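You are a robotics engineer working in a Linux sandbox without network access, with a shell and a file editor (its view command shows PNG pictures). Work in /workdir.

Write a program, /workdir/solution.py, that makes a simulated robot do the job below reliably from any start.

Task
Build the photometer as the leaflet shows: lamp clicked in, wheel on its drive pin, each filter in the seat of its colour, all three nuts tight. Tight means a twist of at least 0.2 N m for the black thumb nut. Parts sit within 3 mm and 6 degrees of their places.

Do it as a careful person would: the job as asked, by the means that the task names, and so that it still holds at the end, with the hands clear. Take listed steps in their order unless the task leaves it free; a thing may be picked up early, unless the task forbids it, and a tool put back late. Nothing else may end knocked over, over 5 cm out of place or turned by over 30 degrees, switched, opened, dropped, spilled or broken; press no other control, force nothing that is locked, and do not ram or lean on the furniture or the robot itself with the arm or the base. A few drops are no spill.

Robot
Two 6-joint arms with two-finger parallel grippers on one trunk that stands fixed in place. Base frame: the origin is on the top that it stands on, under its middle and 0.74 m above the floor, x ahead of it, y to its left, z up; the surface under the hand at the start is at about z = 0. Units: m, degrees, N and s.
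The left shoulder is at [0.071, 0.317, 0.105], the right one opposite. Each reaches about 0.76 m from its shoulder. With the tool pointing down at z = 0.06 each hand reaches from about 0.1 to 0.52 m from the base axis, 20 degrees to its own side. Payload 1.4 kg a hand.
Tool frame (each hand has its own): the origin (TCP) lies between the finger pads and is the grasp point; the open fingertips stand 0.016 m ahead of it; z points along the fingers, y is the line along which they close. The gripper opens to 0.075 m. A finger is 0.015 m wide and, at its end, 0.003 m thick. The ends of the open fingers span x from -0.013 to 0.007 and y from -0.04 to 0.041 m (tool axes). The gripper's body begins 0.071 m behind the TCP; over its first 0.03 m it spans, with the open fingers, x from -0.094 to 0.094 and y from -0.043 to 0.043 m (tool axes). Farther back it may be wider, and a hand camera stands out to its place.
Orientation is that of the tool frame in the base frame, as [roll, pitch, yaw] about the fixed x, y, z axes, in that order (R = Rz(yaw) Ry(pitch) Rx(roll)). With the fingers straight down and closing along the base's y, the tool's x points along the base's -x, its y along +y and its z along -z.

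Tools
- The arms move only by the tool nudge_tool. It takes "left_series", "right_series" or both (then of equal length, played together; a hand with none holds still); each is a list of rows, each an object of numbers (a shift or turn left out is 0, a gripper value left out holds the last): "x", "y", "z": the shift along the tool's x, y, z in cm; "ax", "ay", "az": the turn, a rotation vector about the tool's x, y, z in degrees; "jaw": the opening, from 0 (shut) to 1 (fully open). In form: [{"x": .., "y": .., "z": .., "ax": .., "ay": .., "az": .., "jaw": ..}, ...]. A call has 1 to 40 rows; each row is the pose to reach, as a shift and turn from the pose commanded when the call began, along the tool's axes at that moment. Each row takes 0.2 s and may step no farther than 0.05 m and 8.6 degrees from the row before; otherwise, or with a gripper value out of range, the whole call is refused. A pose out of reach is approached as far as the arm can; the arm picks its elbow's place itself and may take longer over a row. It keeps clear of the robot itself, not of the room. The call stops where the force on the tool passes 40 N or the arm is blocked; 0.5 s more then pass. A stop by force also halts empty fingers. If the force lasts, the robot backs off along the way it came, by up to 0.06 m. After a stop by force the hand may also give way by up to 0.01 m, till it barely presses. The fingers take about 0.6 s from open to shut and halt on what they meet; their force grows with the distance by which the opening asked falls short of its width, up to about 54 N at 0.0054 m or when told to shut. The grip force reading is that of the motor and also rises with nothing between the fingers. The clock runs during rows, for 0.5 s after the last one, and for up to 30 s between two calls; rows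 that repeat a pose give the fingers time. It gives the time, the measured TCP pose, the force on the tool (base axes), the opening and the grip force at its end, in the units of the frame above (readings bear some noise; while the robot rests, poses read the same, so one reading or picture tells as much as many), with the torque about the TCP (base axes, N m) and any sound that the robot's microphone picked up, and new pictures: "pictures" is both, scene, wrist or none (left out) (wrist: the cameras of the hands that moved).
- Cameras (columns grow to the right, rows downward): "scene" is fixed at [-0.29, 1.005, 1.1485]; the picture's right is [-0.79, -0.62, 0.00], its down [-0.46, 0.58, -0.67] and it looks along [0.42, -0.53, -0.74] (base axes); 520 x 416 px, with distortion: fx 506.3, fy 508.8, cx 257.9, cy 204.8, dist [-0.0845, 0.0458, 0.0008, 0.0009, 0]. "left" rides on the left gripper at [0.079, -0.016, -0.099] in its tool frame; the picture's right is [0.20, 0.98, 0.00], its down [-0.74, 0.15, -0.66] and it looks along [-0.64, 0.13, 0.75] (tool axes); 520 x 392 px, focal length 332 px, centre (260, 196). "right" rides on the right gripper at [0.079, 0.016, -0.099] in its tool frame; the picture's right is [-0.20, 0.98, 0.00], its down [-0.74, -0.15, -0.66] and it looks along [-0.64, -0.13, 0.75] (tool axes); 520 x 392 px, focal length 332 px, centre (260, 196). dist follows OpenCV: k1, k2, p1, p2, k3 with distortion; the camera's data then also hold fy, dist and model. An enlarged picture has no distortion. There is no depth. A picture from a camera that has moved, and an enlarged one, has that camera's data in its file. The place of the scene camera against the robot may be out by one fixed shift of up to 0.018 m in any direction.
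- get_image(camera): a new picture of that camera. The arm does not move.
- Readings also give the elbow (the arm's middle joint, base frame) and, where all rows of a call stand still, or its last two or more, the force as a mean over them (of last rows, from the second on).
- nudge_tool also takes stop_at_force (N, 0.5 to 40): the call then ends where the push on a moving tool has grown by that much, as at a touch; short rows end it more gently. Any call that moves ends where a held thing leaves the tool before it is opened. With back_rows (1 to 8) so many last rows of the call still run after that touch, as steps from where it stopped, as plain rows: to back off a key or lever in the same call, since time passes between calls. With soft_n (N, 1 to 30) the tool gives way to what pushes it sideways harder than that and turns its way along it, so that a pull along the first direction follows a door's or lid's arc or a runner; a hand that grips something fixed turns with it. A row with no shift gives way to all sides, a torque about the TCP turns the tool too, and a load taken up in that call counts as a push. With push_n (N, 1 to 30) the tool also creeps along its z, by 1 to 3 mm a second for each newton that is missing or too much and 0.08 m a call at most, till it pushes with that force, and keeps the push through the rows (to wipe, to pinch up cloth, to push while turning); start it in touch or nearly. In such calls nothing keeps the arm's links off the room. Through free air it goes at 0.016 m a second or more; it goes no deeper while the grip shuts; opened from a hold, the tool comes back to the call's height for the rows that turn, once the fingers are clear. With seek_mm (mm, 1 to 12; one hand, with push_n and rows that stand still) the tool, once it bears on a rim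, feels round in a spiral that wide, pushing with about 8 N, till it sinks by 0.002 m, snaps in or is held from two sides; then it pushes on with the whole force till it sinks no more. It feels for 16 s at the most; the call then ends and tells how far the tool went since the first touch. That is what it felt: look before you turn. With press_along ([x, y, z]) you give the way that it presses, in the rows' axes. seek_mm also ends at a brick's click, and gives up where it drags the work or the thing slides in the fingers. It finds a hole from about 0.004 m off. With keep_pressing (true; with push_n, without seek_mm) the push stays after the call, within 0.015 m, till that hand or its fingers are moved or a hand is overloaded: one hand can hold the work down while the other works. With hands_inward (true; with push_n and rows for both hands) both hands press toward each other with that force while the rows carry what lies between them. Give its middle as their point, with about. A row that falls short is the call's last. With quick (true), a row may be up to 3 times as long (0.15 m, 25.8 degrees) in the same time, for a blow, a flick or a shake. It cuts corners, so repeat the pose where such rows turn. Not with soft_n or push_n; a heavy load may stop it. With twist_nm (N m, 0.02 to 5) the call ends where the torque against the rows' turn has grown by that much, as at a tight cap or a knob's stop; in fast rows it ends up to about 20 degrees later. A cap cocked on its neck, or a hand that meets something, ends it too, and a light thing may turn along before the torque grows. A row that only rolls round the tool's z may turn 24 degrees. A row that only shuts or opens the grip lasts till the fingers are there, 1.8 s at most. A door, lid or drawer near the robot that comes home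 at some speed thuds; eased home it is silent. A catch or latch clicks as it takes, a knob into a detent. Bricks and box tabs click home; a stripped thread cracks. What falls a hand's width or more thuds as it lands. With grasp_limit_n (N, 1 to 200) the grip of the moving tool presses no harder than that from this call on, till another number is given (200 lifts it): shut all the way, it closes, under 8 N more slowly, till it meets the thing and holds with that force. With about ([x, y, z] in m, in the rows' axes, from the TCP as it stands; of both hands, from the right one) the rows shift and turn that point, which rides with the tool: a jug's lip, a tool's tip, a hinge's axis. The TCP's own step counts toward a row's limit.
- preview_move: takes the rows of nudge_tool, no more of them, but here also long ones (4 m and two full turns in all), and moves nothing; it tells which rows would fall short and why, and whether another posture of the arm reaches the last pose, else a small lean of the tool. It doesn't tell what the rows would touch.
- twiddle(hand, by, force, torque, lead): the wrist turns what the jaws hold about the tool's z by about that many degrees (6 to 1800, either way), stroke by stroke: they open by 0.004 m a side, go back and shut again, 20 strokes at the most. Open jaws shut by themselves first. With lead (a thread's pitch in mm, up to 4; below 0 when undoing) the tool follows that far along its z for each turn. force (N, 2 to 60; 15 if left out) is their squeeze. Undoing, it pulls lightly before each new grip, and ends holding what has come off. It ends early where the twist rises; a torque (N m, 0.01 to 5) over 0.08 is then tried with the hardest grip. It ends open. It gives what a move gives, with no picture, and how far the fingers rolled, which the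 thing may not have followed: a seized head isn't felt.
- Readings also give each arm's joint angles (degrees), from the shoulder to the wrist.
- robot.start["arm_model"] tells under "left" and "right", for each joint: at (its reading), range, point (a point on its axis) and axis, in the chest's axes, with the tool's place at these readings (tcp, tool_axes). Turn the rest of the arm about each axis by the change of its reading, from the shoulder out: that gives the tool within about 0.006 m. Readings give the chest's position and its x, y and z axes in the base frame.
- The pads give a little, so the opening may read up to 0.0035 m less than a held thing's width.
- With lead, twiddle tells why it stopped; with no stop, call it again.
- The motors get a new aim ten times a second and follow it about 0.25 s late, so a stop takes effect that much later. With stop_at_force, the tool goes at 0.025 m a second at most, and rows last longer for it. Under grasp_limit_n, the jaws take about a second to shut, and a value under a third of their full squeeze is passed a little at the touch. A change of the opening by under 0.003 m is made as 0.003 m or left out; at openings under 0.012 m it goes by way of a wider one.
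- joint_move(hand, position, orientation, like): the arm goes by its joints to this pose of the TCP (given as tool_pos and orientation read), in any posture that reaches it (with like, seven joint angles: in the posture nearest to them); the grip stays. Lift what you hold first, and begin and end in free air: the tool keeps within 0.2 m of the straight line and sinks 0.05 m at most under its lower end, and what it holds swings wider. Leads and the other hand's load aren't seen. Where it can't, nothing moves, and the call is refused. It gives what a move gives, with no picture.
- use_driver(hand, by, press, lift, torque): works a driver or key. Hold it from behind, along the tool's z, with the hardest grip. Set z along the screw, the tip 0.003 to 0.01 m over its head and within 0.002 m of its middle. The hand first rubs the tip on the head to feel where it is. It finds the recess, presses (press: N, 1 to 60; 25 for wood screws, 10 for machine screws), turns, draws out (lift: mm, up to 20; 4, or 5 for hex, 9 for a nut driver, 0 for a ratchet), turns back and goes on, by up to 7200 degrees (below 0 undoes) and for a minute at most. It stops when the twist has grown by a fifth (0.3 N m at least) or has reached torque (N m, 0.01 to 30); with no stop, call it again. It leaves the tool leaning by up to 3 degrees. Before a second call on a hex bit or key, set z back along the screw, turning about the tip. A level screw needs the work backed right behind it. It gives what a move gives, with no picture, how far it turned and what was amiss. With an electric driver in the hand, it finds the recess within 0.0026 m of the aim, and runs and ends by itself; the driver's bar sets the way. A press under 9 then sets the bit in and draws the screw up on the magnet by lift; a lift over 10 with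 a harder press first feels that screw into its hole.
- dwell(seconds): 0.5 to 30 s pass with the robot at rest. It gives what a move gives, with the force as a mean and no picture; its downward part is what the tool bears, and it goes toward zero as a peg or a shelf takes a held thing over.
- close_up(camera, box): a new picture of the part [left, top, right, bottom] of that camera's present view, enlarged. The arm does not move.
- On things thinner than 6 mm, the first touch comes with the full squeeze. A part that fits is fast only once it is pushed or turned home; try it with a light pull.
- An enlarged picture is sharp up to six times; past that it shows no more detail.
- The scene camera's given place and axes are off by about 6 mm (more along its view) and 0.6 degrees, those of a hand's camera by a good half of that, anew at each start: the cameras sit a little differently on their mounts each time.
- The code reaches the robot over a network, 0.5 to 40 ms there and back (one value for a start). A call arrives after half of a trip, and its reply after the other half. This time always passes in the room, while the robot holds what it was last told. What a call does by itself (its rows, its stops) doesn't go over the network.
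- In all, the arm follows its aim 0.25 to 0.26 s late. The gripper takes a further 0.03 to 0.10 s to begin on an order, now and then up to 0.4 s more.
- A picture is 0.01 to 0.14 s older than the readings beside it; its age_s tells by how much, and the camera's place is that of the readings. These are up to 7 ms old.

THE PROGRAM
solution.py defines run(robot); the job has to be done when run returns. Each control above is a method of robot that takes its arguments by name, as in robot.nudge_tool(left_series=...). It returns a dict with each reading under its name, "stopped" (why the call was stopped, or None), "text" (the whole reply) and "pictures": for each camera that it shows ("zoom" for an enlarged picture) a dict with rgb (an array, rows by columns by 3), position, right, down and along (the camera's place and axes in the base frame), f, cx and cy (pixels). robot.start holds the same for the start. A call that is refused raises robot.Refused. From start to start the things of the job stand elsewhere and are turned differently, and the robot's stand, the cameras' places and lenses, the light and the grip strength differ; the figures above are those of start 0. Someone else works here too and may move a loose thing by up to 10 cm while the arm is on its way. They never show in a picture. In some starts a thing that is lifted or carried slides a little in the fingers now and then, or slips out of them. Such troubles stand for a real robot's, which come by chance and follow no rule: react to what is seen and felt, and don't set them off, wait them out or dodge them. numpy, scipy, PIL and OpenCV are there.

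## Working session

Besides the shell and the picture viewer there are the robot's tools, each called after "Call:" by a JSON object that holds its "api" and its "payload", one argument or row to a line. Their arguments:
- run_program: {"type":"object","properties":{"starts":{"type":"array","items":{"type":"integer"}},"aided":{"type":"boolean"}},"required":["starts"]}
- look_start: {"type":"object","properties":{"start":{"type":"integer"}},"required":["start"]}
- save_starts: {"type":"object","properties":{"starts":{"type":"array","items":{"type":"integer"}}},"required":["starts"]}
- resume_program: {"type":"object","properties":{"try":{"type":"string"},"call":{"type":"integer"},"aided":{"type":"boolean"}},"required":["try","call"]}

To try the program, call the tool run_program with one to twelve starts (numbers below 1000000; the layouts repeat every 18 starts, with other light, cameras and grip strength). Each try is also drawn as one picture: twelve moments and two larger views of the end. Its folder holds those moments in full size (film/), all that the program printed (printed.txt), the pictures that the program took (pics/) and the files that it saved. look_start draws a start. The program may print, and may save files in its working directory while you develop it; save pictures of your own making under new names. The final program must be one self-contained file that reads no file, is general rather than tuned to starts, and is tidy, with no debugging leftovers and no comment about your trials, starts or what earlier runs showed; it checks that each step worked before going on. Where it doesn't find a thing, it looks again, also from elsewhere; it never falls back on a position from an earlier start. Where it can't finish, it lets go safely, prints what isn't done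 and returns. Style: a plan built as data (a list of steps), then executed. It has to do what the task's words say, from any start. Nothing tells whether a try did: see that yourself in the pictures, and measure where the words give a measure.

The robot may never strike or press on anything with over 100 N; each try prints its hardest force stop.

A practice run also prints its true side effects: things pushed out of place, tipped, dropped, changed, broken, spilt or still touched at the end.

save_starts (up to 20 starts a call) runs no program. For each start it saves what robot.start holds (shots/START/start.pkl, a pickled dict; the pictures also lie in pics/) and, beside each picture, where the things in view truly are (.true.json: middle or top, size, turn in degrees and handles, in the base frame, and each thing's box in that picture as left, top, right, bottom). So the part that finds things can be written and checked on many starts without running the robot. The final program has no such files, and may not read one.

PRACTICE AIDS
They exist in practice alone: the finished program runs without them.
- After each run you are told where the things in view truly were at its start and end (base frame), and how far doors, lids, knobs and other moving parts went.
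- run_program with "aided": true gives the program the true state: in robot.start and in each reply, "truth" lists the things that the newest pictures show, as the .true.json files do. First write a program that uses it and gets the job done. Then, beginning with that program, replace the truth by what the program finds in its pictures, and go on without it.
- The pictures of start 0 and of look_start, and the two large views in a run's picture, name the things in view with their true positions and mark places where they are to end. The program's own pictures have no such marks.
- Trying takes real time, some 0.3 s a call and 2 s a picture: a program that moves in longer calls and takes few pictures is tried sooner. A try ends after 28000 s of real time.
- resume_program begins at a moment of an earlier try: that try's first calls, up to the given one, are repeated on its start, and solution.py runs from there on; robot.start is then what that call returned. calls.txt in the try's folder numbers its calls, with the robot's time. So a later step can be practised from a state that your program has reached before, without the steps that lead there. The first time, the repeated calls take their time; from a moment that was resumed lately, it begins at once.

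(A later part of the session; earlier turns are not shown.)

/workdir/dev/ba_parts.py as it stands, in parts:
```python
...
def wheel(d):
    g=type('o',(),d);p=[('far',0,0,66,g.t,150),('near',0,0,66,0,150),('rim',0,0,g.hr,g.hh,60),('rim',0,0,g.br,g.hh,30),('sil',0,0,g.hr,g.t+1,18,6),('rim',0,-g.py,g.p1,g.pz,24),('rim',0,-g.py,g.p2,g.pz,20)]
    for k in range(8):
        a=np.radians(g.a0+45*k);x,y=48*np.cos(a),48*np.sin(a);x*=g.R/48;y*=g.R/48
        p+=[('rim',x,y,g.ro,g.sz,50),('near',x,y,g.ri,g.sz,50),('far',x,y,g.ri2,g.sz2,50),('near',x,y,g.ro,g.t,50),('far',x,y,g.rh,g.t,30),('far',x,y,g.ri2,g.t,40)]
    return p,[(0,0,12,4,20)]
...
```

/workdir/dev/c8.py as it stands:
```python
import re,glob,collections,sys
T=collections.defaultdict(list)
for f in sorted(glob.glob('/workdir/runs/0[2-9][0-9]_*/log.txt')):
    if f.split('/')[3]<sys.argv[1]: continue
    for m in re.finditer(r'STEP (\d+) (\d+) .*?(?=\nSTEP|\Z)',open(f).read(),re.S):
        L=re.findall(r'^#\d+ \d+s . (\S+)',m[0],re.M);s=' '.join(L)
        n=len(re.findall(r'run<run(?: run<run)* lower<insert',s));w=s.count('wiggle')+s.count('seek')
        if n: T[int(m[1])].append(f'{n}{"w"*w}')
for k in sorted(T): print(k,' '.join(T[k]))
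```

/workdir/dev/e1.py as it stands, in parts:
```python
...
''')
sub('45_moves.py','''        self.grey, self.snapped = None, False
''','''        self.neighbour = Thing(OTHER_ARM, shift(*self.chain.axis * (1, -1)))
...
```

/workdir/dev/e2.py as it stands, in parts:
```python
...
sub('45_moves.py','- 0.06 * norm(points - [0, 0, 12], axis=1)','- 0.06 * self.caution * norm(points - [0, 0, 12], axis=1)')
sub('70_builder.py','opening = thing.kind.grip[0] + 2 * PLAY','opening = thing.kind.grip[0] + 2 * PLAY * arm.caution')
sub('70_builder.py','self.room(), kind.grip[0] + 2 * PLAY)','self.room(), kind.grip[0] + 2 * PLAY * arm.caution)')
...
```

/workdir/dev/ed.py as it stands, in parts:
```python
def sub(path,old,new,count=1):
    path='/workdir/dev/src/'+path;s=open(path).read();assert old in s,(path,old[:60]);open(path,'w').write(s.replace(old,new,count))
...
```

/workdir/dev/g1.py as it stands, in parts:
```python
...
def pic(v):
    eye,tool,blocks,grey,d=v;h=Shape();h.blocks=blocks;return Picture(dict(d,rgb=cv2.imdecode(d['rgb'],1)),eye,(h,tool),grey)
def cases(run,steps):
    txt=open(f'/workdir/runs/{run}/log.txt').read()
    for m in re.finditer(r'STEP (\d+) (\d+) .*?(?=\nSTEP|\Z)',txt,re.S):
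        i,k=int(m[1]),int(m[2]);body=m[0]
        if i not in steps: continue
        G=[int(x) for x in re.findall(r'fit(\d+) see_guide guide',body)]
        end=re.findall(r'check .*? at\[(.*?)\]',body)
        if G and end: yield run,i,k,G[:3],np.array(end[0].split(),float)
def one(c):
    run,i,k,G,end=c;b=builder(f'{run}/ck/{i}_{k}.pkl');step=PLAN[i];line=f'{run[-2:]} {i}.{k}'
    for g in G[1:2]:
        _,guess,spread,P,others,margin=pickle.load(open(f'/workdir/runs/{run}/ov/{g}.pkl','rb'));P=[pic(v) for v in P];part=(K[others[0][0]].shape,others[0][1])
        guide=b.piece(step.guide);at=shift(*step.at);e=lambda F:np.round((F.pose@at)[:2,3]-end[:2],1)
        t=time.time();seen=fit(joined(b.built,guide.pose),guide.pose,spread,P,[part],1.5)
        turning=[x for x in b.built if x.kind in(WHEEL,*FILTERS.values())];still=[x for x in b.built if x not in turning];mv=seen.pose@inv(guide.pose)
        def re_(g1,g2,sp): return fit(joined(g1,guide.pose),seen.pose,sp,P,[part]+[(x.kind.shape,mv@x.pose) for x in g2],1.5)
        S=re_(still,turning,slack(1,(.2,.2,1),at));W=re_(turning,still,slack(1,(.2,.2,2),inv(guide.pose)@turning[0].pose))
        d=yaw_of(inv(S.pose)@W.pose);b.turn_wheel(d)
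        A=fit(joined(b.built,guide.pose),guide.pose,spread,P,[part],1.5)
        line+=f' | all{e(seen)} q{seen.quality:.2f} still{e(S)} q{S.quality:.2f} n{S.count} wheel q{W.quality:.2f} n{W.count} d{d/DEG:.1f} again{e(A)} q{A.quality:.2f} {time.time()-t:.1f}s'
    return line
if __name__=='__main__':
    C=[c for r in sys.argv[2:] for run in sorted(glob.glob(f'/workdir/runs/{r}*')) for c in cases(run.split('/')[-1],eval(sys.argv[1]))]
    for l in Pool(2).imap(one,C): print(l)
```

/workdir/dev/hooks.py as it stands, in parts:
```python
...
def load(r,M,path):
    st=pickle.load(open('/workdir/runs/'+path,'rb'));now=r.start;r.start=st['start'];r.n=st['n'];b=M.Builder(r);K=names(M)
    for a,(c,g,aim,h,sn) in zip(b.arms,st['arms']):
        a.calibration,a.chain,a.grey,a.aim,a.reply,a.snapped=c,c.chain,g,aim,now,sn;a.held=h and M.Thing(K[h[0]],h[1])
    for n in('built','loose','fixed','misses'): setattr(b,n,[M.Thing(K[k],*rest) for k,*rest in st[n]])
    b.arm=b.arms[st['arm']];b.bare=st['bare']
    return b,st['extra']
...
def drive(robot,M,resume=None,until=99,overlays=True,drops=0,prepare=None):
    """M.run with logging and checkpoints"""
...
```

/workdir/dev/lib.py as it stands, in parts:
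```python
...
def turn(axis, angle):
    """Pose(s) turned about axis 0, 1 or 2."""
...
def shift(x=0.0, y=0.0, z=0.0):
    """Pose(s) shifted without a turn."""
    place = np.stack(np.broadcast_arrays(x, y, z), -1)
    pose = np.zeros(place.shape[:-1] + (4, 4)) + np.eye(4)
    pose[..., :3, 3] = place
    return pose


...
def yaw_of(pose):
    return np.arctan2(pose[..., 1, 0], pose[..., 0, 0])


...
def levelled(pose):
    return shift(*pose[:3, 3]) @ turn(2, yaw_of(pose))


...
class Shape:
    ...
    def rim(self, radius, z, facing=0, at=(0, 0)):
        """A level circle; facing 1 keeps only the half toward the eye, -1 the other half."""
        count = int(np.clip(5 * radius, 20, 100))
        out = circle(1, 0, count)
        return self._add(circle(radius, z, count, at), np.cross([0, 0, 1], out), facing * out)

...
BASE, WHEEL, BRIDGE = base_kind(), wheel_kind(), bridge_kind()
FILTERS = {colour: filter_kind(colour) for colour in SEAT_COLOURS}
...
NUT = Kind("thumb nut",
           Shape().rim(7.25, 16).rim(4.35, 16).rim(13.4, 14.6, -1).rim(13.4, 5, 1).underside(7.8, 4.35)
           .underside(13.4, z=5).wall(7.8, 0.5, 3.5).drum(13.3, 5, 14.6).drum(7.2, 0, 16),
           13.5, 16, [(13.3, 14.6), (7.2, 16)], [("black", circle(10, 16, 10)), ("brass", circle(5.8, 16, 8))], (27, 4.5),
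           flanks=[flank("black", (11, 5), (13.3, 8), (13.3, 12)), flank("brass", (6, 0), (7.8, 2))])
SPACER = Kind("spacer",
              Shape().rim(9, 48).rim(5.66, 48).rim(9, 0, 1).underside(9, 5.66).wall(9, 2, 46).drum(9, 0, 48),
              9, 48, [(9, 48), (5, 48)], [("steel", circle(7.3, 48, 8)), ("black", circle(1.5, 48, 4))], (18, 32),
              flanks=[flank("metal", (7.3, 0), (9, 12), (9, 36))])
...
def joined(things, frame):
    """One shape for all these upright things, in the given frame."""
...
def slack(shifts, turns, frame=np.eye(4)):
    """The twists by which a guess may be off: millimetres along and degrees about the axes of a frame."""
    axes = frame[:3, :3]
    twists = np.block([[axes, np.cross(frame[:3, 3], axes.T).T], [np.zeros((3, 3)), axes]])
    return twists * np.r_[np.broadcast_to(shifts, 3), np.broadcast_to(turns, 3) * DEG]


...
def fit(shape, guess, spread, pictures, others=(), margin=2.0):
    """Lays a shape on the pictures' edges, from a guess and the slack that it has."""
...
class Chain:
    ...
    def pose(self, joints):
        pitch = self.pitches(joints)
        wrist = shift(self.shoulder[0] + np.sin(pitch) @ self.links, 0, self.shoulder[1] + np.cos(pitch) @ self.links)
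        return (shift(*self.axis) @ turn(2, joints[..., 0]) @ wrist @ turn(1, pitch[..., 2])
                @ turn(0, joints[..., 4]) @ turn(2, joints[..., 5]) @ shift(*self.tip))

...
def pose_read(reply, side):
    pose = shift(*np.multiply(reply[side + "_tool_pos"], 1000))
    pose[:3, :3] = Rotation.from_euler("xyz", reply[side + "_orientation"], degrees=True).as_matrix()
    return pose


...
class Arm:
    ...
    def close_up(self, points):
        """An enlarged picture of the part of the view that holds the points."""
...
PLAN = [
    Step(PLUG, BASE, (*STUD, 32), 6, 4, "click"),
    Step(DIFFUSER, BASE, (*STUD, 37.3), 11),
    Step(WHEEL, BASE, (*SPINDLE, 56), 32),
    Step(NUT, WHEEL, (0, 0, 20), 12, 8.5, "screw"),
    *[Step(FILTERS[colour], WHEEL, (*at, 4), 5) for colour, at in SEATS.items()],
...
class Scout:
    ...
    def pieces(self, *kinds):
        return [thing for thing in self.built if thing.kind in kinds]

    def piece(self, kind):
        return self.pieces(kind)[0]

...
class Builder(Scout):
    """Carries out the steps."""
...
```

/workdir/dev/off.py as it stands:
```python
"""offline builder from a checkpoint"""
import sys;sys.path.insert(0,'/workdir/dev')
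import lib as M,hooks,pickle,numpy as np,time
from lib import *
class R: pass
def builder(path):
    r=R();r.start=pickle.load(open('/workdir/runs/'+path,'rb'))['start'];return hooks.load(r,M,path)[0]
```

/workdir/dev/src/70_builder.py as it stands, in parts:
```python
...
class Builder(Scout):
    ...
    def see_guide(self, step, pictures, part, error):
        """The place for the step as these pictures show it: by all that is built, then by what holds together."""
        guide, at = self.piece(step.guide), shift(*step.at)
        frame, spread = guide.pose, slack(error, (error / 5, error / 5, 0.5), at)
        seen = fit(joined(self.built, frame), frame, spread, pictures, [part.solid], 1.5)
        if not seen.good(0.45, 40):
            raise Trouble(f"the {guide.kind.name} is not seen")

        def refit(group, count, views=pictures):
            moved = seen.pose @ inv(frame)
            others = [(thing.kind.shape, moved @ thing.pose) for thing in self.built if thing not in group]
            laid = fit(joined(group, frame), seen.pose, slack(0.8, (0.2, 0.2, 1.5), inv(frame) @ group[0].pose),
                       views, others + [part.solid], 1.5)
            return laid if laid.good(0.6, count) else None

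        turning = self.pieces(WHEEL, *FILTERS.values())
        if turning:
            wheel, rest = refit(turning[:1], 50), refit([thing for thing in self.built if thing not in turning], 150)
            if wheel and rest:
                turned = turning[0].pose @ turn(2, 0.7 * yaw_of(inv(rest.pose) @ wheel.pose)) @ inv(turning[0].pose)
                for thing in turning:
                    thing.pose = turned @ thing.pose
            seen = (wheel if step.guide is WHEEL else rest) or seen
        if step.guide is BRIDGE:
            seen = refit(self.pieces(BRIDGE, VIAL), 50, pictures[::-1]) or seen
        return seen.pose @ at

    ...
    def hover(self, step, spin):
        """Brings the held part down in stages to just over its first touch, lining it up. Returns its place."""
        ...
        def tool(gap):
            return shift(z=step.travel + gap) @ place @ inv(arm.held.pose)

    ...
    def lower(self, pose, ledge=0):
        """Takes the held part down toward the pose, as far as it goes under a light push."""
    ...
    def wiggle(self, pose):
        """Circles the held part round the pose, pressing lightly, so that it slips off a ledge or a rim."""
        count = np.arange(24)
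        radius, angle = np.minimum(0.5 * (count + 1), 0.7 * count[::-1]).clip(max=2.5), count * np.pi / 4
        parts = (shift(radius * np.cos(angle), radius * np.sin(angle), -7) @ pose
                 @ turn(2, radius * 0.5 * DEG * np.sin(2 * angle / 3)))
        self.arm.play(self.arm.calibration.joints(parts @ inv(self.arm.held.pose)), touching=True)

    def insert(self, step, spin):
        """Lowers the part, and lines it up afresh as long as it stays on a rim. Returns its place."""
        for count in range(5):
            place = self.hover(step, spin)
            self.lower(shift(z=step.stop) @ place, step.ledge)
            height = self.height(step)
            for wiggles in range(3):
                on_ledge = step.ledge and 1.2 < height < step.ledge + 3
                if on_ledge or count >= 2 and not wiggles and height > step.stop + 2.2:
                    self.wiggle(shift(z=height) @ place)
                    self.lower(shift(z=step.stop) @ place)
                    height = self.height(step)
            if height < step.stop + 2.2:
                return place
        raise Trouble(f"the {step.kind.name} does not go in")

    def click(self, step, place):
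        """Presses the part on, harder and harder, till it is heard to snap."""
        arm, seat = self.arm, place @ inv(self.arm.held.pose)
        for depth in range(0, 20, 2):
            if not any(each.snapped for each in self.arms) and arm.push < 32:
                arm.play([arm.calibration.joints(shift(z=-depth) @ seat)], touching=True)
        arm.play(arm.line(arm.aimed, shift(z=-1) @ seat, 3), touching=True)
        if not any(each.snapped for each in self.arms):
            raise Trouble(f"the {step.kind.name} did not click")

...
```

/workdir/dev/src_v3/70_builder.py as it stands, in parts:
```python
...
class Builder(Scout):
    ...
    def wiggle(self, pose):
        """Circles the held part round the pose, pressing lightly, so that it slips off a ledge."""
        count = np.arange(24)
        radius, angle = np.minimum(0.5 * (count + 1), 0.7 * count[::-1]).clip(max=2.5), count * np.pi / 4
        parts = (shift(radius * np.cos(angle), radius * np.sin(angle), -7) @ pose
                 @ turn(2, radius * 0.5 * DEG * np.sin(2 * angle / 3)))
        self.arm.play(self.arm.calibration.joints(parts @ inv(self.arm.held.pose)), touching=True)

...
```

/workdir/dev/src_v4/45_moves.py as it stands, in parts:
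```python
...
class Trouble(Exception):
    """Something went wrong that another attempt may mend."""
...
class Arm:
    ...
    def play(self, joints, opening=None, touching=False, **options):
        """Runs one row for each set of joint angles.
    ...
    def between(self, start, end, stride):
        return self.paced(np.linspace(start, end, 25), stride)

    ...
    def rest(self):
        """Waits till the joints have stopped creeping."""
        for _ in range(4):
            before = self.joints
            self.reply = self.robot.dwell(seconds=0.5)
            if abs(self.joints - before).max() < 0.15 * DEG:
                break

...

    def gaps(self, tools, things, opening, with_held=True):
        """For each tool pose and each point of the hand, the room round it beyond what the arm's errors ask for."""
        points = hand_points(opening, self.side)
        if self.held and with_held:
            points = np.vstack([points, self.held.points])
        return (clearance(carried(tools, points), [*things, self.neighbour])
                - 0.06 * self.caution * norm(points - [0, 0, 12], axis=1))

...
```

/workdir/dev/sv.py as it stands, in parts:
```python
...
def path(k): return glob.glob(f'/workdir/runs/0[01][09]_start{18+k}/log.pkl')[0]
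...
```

```bash
cd /workdir/dev; sed -i "s/run<run(?: run<run)\* lower<insert/(?:run<run|move<hover|run<move)(?: run<run)* lower<insert/" c8.py; python c8.py 027;  grep -A12 "STEP 16 0" ../runs/030_start36/log.txt | cut -c1-60 | head -30
```

```text
0 1 2 1 1 1 1 1 1 1 1 1 1 1 2
1 1 1 1 1 1 1 1 1 1 1 1 1 1 1
2 1 1 1 1 1 1 1 1 1 1 1 1 1 1
3 1 1 1 1 2 3 3 1 1 2 1 2 1 1
4 1 1 1 1 1 1 1 1 1 1 1 1 1 2
5 1 1 1 1 1 1 1 1 1 1 1 1 1 1
6 1 1 1 1 1 1 1 1 1 1 1 1 1 1
7 1 1 1 1 1 1 1 1 1 1 1 1 1 1
8 1 1 1 1 1 1 1 1 1 1 1 1 1 1
9 1 1 1 1 1 1 1 1 1 1 1 1 1 1
10 1 1 1 1 1 1 1 1 1 1 1 1 1 1
11 1 1 1 1 1 1 1 2 1 1 1 1 1 1
12 1 1 1 1 1 1 1 1 1 1 1 1 1 1
13 1 1 1 1 1 1 1 1 1 1 1 1 1 1
14 1 2 3 5 5 1 2 1 1 1 1w 1 5 1 1w
15 1 1 1 1 1 1 1 2 1 1 1 2 2
16 1 1 1 1 1 1 1 1 1 1 1 5 5 5 5 5 5 1 1
17 4 4 5 5 1 2 1 2 1 1 1 1 1 1 1
18 2 2 1 2 1 1 1 1w 1 1w 1 1www 1w
STEP 16 0 thumb nut
#704 1064s l run<travel 13 p[296.5 -83.   99.9] F[ 1.5 -0.5 
  fit306 measure thumb nut q0.95 n117 at[289.1 -73.2   3.7] 
  fit307 measure thumb nut q0.85 n118 at[288.7 -73.2   4.4] 
#708 1067s l run<move 6 p[298.7 -79.4  43.9] F[ 2.6 -4.9  0.
#709 1068s l run<move 2 p[298.2 -81.   43.5] F[ 2.8 -3.3 -0.
  fit308 measure thumb nut q0.83 n118 at[287.7 -73.8   5.7] 
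#711 1069s l run<move 3 p[296.7 -82.7  33.5] F[ 2.2 -2.4  1.
#712 1070s l run<move 2 p[297.1 -82.5  30.2] F[0.  0.5 1.3] 
#713 1071s l run<move 2 p[297.7 -81.8  27.7] F[-0.4  0.4  3.
#714 1072s l set_fingers<take 1 p[297.5 -81.7  26.9] F[-3.1 
#715 1077s l run<convey 21 p[271.7 173.8 132.1] F[ 2.1 -2.9 
#716 1078s l run<move 2 p[271.2 175.4 133.7] F[ 1.6 -1.6 -1.
```

```bash
cd /workdir; cat > solution.py <<'E'
import numpy as np
from scipy.spatial.transform import Rotation
def run(robot):
    o=robot.dwell(seconds=0.5);h='left'
    def show(o): print(o['time_s'],np.round(np.array(o[h+'_tool_pos'])*1000,1),o[h+'_orientation'],o[h+'_wrist_force'],o[h+'_opening'],o['stopped'],[l for l in o['text'].split('\n') if l and not l.strip().startswith(('left','right','chest','time_s'))])
    show(o)
    R=Rotation.from_euler('xyz',o[h+'_orientation'],degrees=True).as_matrix()
    o=robot.nudge_tool(left_series=[{},{}],push_n=6,seek_mm=4,press_along=(R.T@[0,0,-1]).tolist(),pictures='wrist');show(o)
    robot.close_up(camera=h,box=[170,90,340,218])
    o=robot.dwell(seconds=0.5);show(o)
    o=robot.nudge_tool(left_series=[{},{}]);show(o)
E
```

```text
(no output)
```

Call:
{"api": "resume_program", "payload": {
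  "try": "036_start85",
  "call": 811
}}

```text
start 85: the program ran to its end; ended at 1250 s after 5 calls; force stops 0; side effects: ph nut is still touched; picture: runs/037_start85/film.png
truly, at the start (base frame, m): white lamp diffuser middle [0.206, 0.059, 0.011], turned -66.0 degrees; filter wheel middle [0.475, 0.738, 0.01], turned 97.0 degrees; red colour filter middle [0.323, 0.569, 0.012], turned -86.0 degrees; orange colour filter middle [0.268, 0.616, 0.012], turned -86.0 degrees; yellow colour filter middle [0.317, 0.669, 0.012], turned -86.0 degrees; green colour filter middle [0.274, 0.516, 0.012], turned -86.0 degrees; teal colour filter middle [0.265, 0.666, 0.012], turned -86.0 degrees; blue colour filter middle [0.326, 0.519, 0.012], turned -86.0 degrees; purple colour filter middle [0.271, 0.566, 0.012], turned -86.0 degrees; white colour filter middle [0.32, 0.619, 0.012], turned -86.0 degrees; spacer tube middle [0.227, 0.013, 0.028], turned -66.0 degrees; spacer tube middle [0.247, -0.032, 0.028], turned -66.0 degrees; blue vial bridge middle [0.49, 0.183, 0.012], turned -177.0 degrees; brown standard vial middle [0.516, -0.139, 0.027], turned 115.0 degrees; black sensor hood middle [0.124, 0.456, 0.031], turned 146.0 degrees; brass lamp plug middle [0.138, 0.083, 0.012], turned -66.0 degrees
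truly, at the end (base frame, m): filter wheel middle [0.334, 0.33, 0.066], turned -88.0 degrees; orange colour filter middle [0.369, 0.297, 0.068], turned -110.0 degrees; yellow colour filter middle [0.382, 0.331, 0.068], turned -99.0 degrees; green colour filter middle [0.367, 0.365, 0.068], turned -89.0 degrees; teal colour filter middle [0.333, 0.377, 0.068], turned -110.0 degrees; blue colour filter middle [0.299, 0.363, 0.068], turned -80.0 degrees; purple colour filter middle [0.286, 0.329, 0.068], turned -51.0 degrees; white colour filter middle [0.301, 0.295, 0.068], turned -59.0 degrees; spacer tube middle [0.269, 0.282, 0.056], turned 26.0 degrees; spacer tube middle [0.4, 0.282, 0.056], turned -26.0 degrees; blue vial bridge middle [0.334, 0.282, 0.092], turned 90.0 degrees; brown standard vial middle [0.516, -0.139, 0.027], turned 115.0 degrees; black sensor hood middle [0.124, 0.456, 0.031], turned 146.0 degrees; black thumb nut middle [0.269, 0.282, 0.103], turned 1.0 degrees; black thumb nut middle [0.335, 0.33, 0.084], turned 34.0 degrees; black thumb nut middle [0.401, 0.282, 0.096], turned -16.0 degrees
1230.5 [267.2 283.1 119.5] [179.6, 4.5, -178.7] [-1.1, 1.2, 3.0] 0.025 None []
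1247.6 [267.4 280.7 115. ] [178.1, 5.2, -179.7] [4.2, 3.2, 7.9] 0.0253 None ['the left tool went since the first touch: [0.0009, -0.0019, -0.0045]']
1248.7 [267.4 280.7 115. ] [178.1, 5.2, -179.7] [3.9, 3.7, 6.6] 0.0253 None []
1249.6 [267.4 280.7 115. ] [178.1, 5.2, -179.7] [3.5, 3.5, 6.7] 0.0253 None []
```

Call:
{"api": "resume_program", "payload": {
  "try": "036_start85",
  "call": 669
}}

```text
start 85: the program ran to its end; ended at 995 s after 5 calls; force stops 0; side effects: ph bridge is still touched; picture: runs/038_start85/film.png
truly, at the start (base frame, m): white lamp diffuser middle [0.206, 0.059, 0.011], turned -66.0 degrees; filter wheel middle [0.475, 0.738, 0.01], turned 97.0 degrees; red colour filter middle [0.323, 0.569, 0.012], turned -86.0 degrees; orange colour filter middle [0.268, 0.616, 0.012], turned -86.0 degrees; yellow colour filter middle [0.317, 0.669, 0.012], turned -86.0 degrees; green colour filter middle [0.274, 0.516, 0.012], turned -86.0 degrees; teal colour filter middle [0.265, 0.666, 0.012], turned -86.0 degrees; blue colour filter middle [0.326, 0.519, 0.012], turned -86.0 degrees; purple colour filter middle [0.271, 0.566, 0.012], turned -86.0 degrees; white colour filter middle [0.32, 0.619, 0.012], turned -86.0 degrees; spacer tube middle [0.227, 0.013, 0.028], turned -66.0 degrees; spacer tube middle [0.247, -0.032, 0.028], turned -66.0 degrees; blue vial bridge middle [0.49, 0.183, 0.012], turned -177.0 degrees; brown standard vial middle [0.516, -0.139, 0.027], turned 115.0 degrees; black sensor hood middle [0.124, 0.456, 0.031], turned 146.0 degrees; brass lamp plug middle [0.138, 0.083, 0.012], turned -66.0 degrees
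truly, at the end (base frame, m): filter wheel middle [0.335, 0.33, 0.066], turned -88.0 degrees; red colour filter middle [0.336, 0.282, 0.068], turned 72.0 degrees; orange colour filter middle [0.369, 0.297, 0.068], turned -110.0 degrees; yellow colour filter middle [0.383, 0.331, 0.068], turned -99.0 degrees; green colour filter middle [0.367, 0.365, 0.068], turned -89.0 degrees; teal colour filter middle [0.333, 0.377, 0.068], turned -110.0 degrees; blue colour filter middle [0.3, 0.363, 0.068], turned -80.0 degrees; purple colour filter middle [0.286, 0.329, 0.068], turned -51.0 degrees; white colour filter middle [0.301, 0.295, 0.068], turned -59.0 degrees; spacer tube middle [0.269, 0.283, 0.056], turned 26.0 degrees; spacer tube middle [0.401, 0.282, 0.056], turned -26.0 degrees; blue vial bridge middle [0.336, 0.284, 0.098], turned 90.0 degrees; black sensor hood middle [0.124, 0.456, 0.031], turned 146.0 degrees; black thumb nut middle [0.159, 0.037, 0.012], turned -66.0 degrees; black thumb nut middle [0.335, 0.33, 0.084], turned 34.0 degrees; black thumb nut middle [0.2, -0.054, 0.012], turned -66.0 degrees
976.4 [333.9 284.5 105.3] [-178.7, 19.7, 91.3] [-4.0, 2.2, 18.8] 0.036 None []
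993.1 [334.  290.1 110.1] [-171.1, 22.0, 95.2] [1.7, -4.4, 8.4] 0.036 None ['the left tool went since the first touch: [0.0017, 0.0025, 0.0022]']
994.1 [334.  290.1 110.1] [-171.1, 22.0, 95.2] [1.3, -3.8, 8.0] 0.036 None []
995.1 [334.  290.1 110.1] [-171.1, 22.0, 95.2] [0.9, -4.4, 7.9] 0.036 None []
```

Call:
{"api": "resume_program", "payload": {
  "try": "036_start85",
  "call": 1055
}}

```text
start 85: the program ran to its end; ended at 1690 s after 5 calls; force stops 0; side effects: ph vial is still touched; picture: runs/039_start85/film.png
truly, at the start (base frame, m): white lamp diffuser middle [0.206, 0.059, 0.011], turned -66.0 degrees; filter wheel middle [0.475, 0.738, 0.01], turned 97.0 degrees; red colour filter middle [0.323, 0.569, 0.012], turned -86.0 degrees; orange colour filter middle [0.268, 0.616, 0.012], turned -86.0 degrees; yellow colour filter middle [0.317, 0.669, 0.012], turned -86.0 degrees; green colour filter middle [0.274, 0.516, 0.012], turned -86.0 degrees; teal colour filter middle [0.265, 0.666, 0.012], turned -86.0 degrees; blue colour filter middle [0.326, 0.519, 0.012], turned -86.0 degrees; purple colour filter middle [0.271, 0.566, 0.012], turned -86.0 degrees; white colour filter middle [0.32, 0.619, 0.012], turned -86.0 degrees; spacer tube middle [0.227, 0.013, 0.028], turned -66.0 degrees; spacer tube middle [0.247, -0.032, 0.028], turned -66.0 degrees; blue vial bridge middle [0.49, 0.183, 0.012], turned -177.0 degrees; brown standard vial middle [0.516, -0.139, 0.027], turned 115.0 degrees; black sensor hood middle [0.124, 0.456, 0.031], turned 146.0 degrees; brass lamp plug middle [0.138, 0.083, 0.012], turned -66.0 degrees
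truly, at the end (base frame, m): filter wheel middle [0.335, 0.33, 0.066], turned -89.0 degrees; red colour filter middle [0.336, 0.282, 0.068], turned 72.0 degrees; orange colour filter middle [0.369, 0.297, 0.068], turned -110.0 degrees; yellow colour filter middle [0.383, 0.331, 0.068], turned -99.0 degrees; green colour filter middle [0.367, 0.365, 0.068], turned -89.0 degrees; teal colour filter middle [0.333, 0.377, 0.068], turned -110.0 degrees; blue colour filter middle [0.3, 0.363, 0.068], turned -80.0 degrees; purple colour filter middle [0.286, 0.329, 0.068], turned -51.0 degrees; white colour filter middle [0.301, 0.295, 0.068], turned -59.0 degrees; spacer tube middle [0.269, 0.283, 0.056], turned 26.0 degrees; spacer tube middle [0.401, 0.282, 0.056], turned -27.0 degrees; blue vial bridge middle [0.334, 0.282, 0.092], turned 90.0 degrees; brown standard vial middle [0.334, 0.281, 0.115], turned 152.0 degrees; black sensor hood middle [0.124, 0.456, 0.031], turned 146.0 degrees; black thumb nut middle [0.269, 0.282, 0.096], turned 9.0 degrees; black thumb nut middle [0.335, 0.33, 0.084], turned 34.0 degrees
1684.4 [331.4 281.1 153.6] [-179.2, -28.9, 50.6] [-4.6, 0.2, -0.4] 0.0305 None []
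1687.9 [331.1 279.  140.5] [-179.1, -29.8, 50.5] [1.0, -0.6, 3.3] 0.0305 stopped in row 2 (left hand): it sank and bears again, or is held from two sides; the commanded pose is now the measured one ['the left tool went since the first touch: [0.0003, -0.0003, -0.0122]', 'stopped in row 2 (left hand): it sank and bears again, or is held from two sides; the commanded pose is now the measured one']
1689.0 [331.1 279.2 140.6] [-179.1, -29.9, 50.5] [0.6, -2.1, 3.8] 0.0305 None []
1689.9 [331.1 279.2 140.6] [-179.1, -29.9, 50.5] [1.5, -1.6, 4.3] 0.0305 None []
```

```bash
cd /workdir/dev; cat > c9.py <<'E'
"""place of a post against the nut that sits on it, in the same picture"""
from g1 import *
np.set_printoptions(precision=1,suppress=True,linewidth=200)
def cases(run,steps):
    txt=open(f'/workdir/runs/{run}/log.txt').read()
    for m in re.finditer(r'STEP (\d+) (\d+) .*?(?=\nSTEP|\Z)',txt,re.S):
        i,k=int(m[1]),int(m[2]);body=m[0]
        if i not in steps or 'regrip' not in body: continue
        G=re.findall(r'line_up thumb nut .*\n\s+fit(\d+) see_guide guide',body[:body.index('regrip')])
        yield run,i,k,int(G[-1])
def one(c):
    run,i,k,g=c;b=builder(f'{run}/ck/{i}_{k}.pkl');step=PLAN[i]
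    _,guess,spread,P,others,margin=pickle.load(open(f'/workdir/runs/{run}/ov/{g}.pkl','rb'));P=[pic(v) for v in P];part=(NUT.shape,others[0][1])
    frame=b.piece(BASE).pose;at=shift(*step.at);seen=fit(joined(b.built,frame),frame,spread,P,[part],1.5);out=[seen]
    turning=b.pieces(WHEEL,*FILTERS.values());moved=seen.pose@inv(frame)
    for group,sp in (([t for t in b.built if t not in turning],np.eye(4)),(b.pieces(BASE,NUT),np.eye(4)),(b.pieces(BASE,NUT),at),(b.pieces(BASE,NUT,SPACER),at)):
        out.append(fit(joined(group,frame),seen.pose,slack(.8,(.2,.2,1.5),sp),P,[(t.kind.shape,moved@t.pose) for t in b.built if t not in group]+[part],1.5))
    cam=levelled(P[0].hand[1])
    return run[-2:],i,[np.r_[cam[:2,:2].T@((F.pose@at)[:2,3]-part[1][:2,3]),F.quality*100,F.count] for F in out]
if __name__=='__main__':
    C=[c for r in ('027','030','035') for run in sorted(glob.glob(f'/workdir/runs/{r}*')) for c in cases(run.split('/')[-1],(15,16))]
    R=Pool(2).map(one,C)
    for r in R: print(r[0],r[1],*[f'| {v[0]:4.1f} {v[1]:4.1f} q{v[2]:.0f} n{v[3]:4.0f}' for v in r[2]])
    A=np.array([r[2] for r in R]);print('mean',A[:,:,:2].mean(0).round(2).tolist(),'std',A[:,:,:2].std(0).round(2).tolist())
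E
python c9.py
```

```text
Traceback (most recent call last):
  File "/workdir/dev/c9.py", line 21, in <module>
    C=[c for r in ('027','030','035') for run in sorted(glob.glob(f'/workdir/runs/{r}*')) for c in cases(run.split('/')[-1],(15,16))]
                                                                                                   ~~~~~^^^^^^^^^^^^^^^^^^^^^^^^^^^^
  File "/workdir/dev/c9.py", line 10, in cases
    yield run,i,k,int(G[-1])
                      ~^^^^
IndexError: list index out of range
```

```bash
cd /workdir/dev; sed -i 's/        yield run,i,k,int(G\[-1\])/        if G: yield run,i,k,int(G[-1])/' c9.py; python c9.py 2>&1 | tail -32
```

```text
36 15 | -0.6 -0.3 q82 n 481 | -0.4 -0.5 q89 n 150 | -0.4  0.0 q99 n  89 | -0.4 -0.0 q99 n  89 | -0.4 -0.0 q99 n  89
36 16 | -0.5 -0.7 q76 n1405 | -0.2 -0.6 q87 n 359 | -0.3 -0.7 q91 n 239 | -0.3 -0.7 q91 n 239 | -0.1 -0.6 q90 n 273
39 15 | -0.3 -0.1 q88 n 493 | -0.5 -0.1 q89 n 171 | -0.9  0.1 q98 n  77 | -0.8  0.1 q98 n  77 | -0.8  0.1 q98 n  77
39 16 |  0.1 -0.3 q77 n1424 | -0.1 -0.4 q86 n 374 | -0.3 -0.6 q91 n 260 | -0.3 -0.5 q92 n 259 | -0.1 -0.5 q91 n 295
43 15 | -0.2 -0.0 q79 n 772 | -0.1 -0.1 q83 n 306 | -0.0 -0.3 q85 n 143 | -0.0 -0.3 q85 n 143 |  0.2 -0.1 q84 n 148
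43 16 | -0.7  0.0 q79 n 867 | -0.5 -0.1 q83 n 525 | -0.2  0.0 q92 n 301 | -0.2  0.0 q92 n 301 | -0.3  0.2 q88 n 354
49 15 | -0.2 -0.6 q86 n 591 | -0.3 -0.0 q91 n 196 | -0.3 -0.3 q94 n 122 | -0.3 -0.4 q94 n 122 | -0.3 -0.4 q94 n 122
49 16 | -0.1  0.4 q84 n 953 | -0.6 -0.2 q90 n 364 | -0.6  0.3 q97 n 199 | -0.6  0.3 q97 n 199 | -0.2  0.1 q95 n 235
60 15 | -0.2 -0.4 q83 n 636 | -0.1 -0.5 q86 n 213 | -0.5 -0.0 q91 n 113 | -0.5 -0.0 q91 n 113 | -0.5 -0.0 q91 n 113
60 16 |  0.0 -1.0 q76 n1297 | -0.4 -0.5 q84 n 396 | -0.7 -0.6 q91 n 243 | -0.7 -0.6 q91 n 243 | -0.5 -0.3 q89 n 280
81 15 | -0.2  0.1 q80 n 662 |  0.4 -0.0 q86 n 232 | -0.2 -0.5 q92 n 122 | -0.2 -0.4 q92 n 122 | -0.2 -0.4 q92 n 122
81 16 | -0.9  0.4 q78 n 985 | -0.6  0.4 q81 n 399 | -0.2  0.4 q86 n 138 | -0.3  0.5 q86 n 138 | -0.1  0.3 q79 n 170
83 15 | -1.1  0.9 q77 n 523 | -1.0  0.5 q72 n 169 | -0.7  0.4 q98 n  94 | -0.8  0.4 q98 n  94 | -0.8  0.4 q98 n  94
83 16 |  1.7 -0.3 q70 n1394 |  0.5 -0.9 q72 n 485 |  0.2 -0.1 q87 n 284 |  0.3 -0.1 q87 n 284 |  0.2 -0.4 q84 n 312
83 16 |  1.2 -1.4 q71 n1257 | -0.2 -0.8 q76 n 373 | -0.1 -0.5 q91 n 238 | -0.0 -0.5 q91 n 238 | -0.2 -0.9 q89 n 273
84 15 | -0.2  0.4 q79 n 695 | -0.0  0.7 q84 n 256 | -0.5  0.5 q88 n 135 | -0.5  0.5 q88 n 135 | -0.5  0.5 q88 n 135
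84 16 | -0.2  0.5 q78 n 853 | -0.1  0.5 q86 n 412 | -0.3  0.6 q92 n 299 | -0.2  0.6 q92 n 299 | -0.2  0.5 q88 n 330
mean [[-0.14, -0.14], [-0.24, -0.16], [-0.35, -0.07], [-0.34, -0.07], [-0.29, -0.09]] std [[0.66, 0.57], [0.36, 0.45], [0.28, 0.4], [0.27, 0.41], [0.27, 0.39]]
```

```bash
cd /workdir/dev; cat > /tmp/e.py <<'E'
import sys; sys.path.insert(0,'/workdir/dev')
from ed import *
sub('70_builder.py','''            wheel, rest = refit(turning[:1], 50), refit([thing for thing in self.built if thing not in turning], 150)
            if wheel and rest:
                turned = turning[0].pose @ turn(2, 0.7 * yaw_of(inv(rest.pose) @ wheel.pose)) @ inv(turning[0].pose)
                for thing in turning:
                    thing.pose = turned @ thing.pose
            seen = (wheel if step.guide is WHEEL else rest) or seen
''','''            wheel, base = refit(turning[:1], 50), refit(self.pieces(BASE, NUT), 70)
            if wheel and base and base.count > 130:
                turned = turning[0].pose @ turn(2, 0.7 * yaw_of(inv(base.pose) @ wheel.pose)) @ inv(turning[0].pose)
                for thing in turning:
                    thing.pose = turned @ thing.pose
            seen = (wheel if step.guide is WHEEL else base) or seen
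''')
between('70_builder.py','    def insert(self','    def click(','''    def insert(self, step, spin):
        """Lowers the part, and lines it up afresh or feels for the hole as long as it stays up. Returns its place."""
        for count in range(5):
            place = self.hover(step, spin)
            self.lower(shift(z=step.stop) @ place, step.ledge)
            height = self.height(step)
            if count and not step.kind.period and height > max(step.stop + 2.2, step.travel - 4):
                self.arm.feel_for_hole()
                self.lower(shift(z=step.stop) @ place, step.ledge)
                height = self.height(step)
            for _ in range(3):
                if step.ledge and 1.2 < height < step.ledge + 3:
                    self.wiggle(shift(z=height) @ place)
                    self.lower(shift(z=step.stop) @ place)
                    height = self.height(step)
            if height < step.stop + 2.2:
                return place
        raise Trouble(f"the {step.kind.name} does not go in")

''')
sub('70_builder.py','slips off a ledge or a rim.','slips off a ledge.')
sub('45_moves.py','''    def gaps(self''','''    def feel_for_hole(self):
        """Presses the held part lightly on the rim where it stands, and spirals round till it sinks."""
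        self.play([self.joints] * 2, push_n=5, seek_mm=4, press_along=(-self.tool[2, :3]).tolist())
        self.aim = pose_read(self.reply, self.side)

    def gaps(self''')
E
python /tmp/e.py; sh build.sh; cat drive_solution.py; grep -n "ck/1[5-8]_0\|checkpoint 1[4-8]_0" ../runs/035_start83/log.txt
```

```text
import sys; sys.path.insert(0,'/workdir/dev')
import lib as M,hooks
def run(robot): hooks.drive(robot,M)
862:== checkpoint 14_0 call 878 t=1386 wall=1988
981:== checkpoint 15_0 call 1000 t=1544 wall=2255
1071:== checkpoint 16_0 call 1089 t=1728 wall=2705
1692:== checkpoint 17_0 call 1745 t=2645 wall=4518
1760:== checkpoint 18_0 call 1818 t=2768 wall=4655
```

```bash
cd /workdir; cat > solution.py <<'E'
import sys,os; sys.path.insert(0,'/workdir/dev')
import lib as M,hooks,inspect,numpy as np
def run(robot):
    if int(os.getcwd().split('start')[-1]) in (90,91):
        lu=M.Builder.line_up
        def line_up(b,step,*a):
            p=lu(b,step,*a);i=M.PLAN.index(step)
            if inspect.stack(0)[1].function=='hover' and i in (1,3,4,7,12,15,16,17,18):
                p=M.shift(2.5*np.cos(i*2.),2.5*np.sin(i*2.))@p
            return p
        M.Builder.line_up=line_up
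    hooks.drive(robot,M)
E
```

```text
(no output)
```

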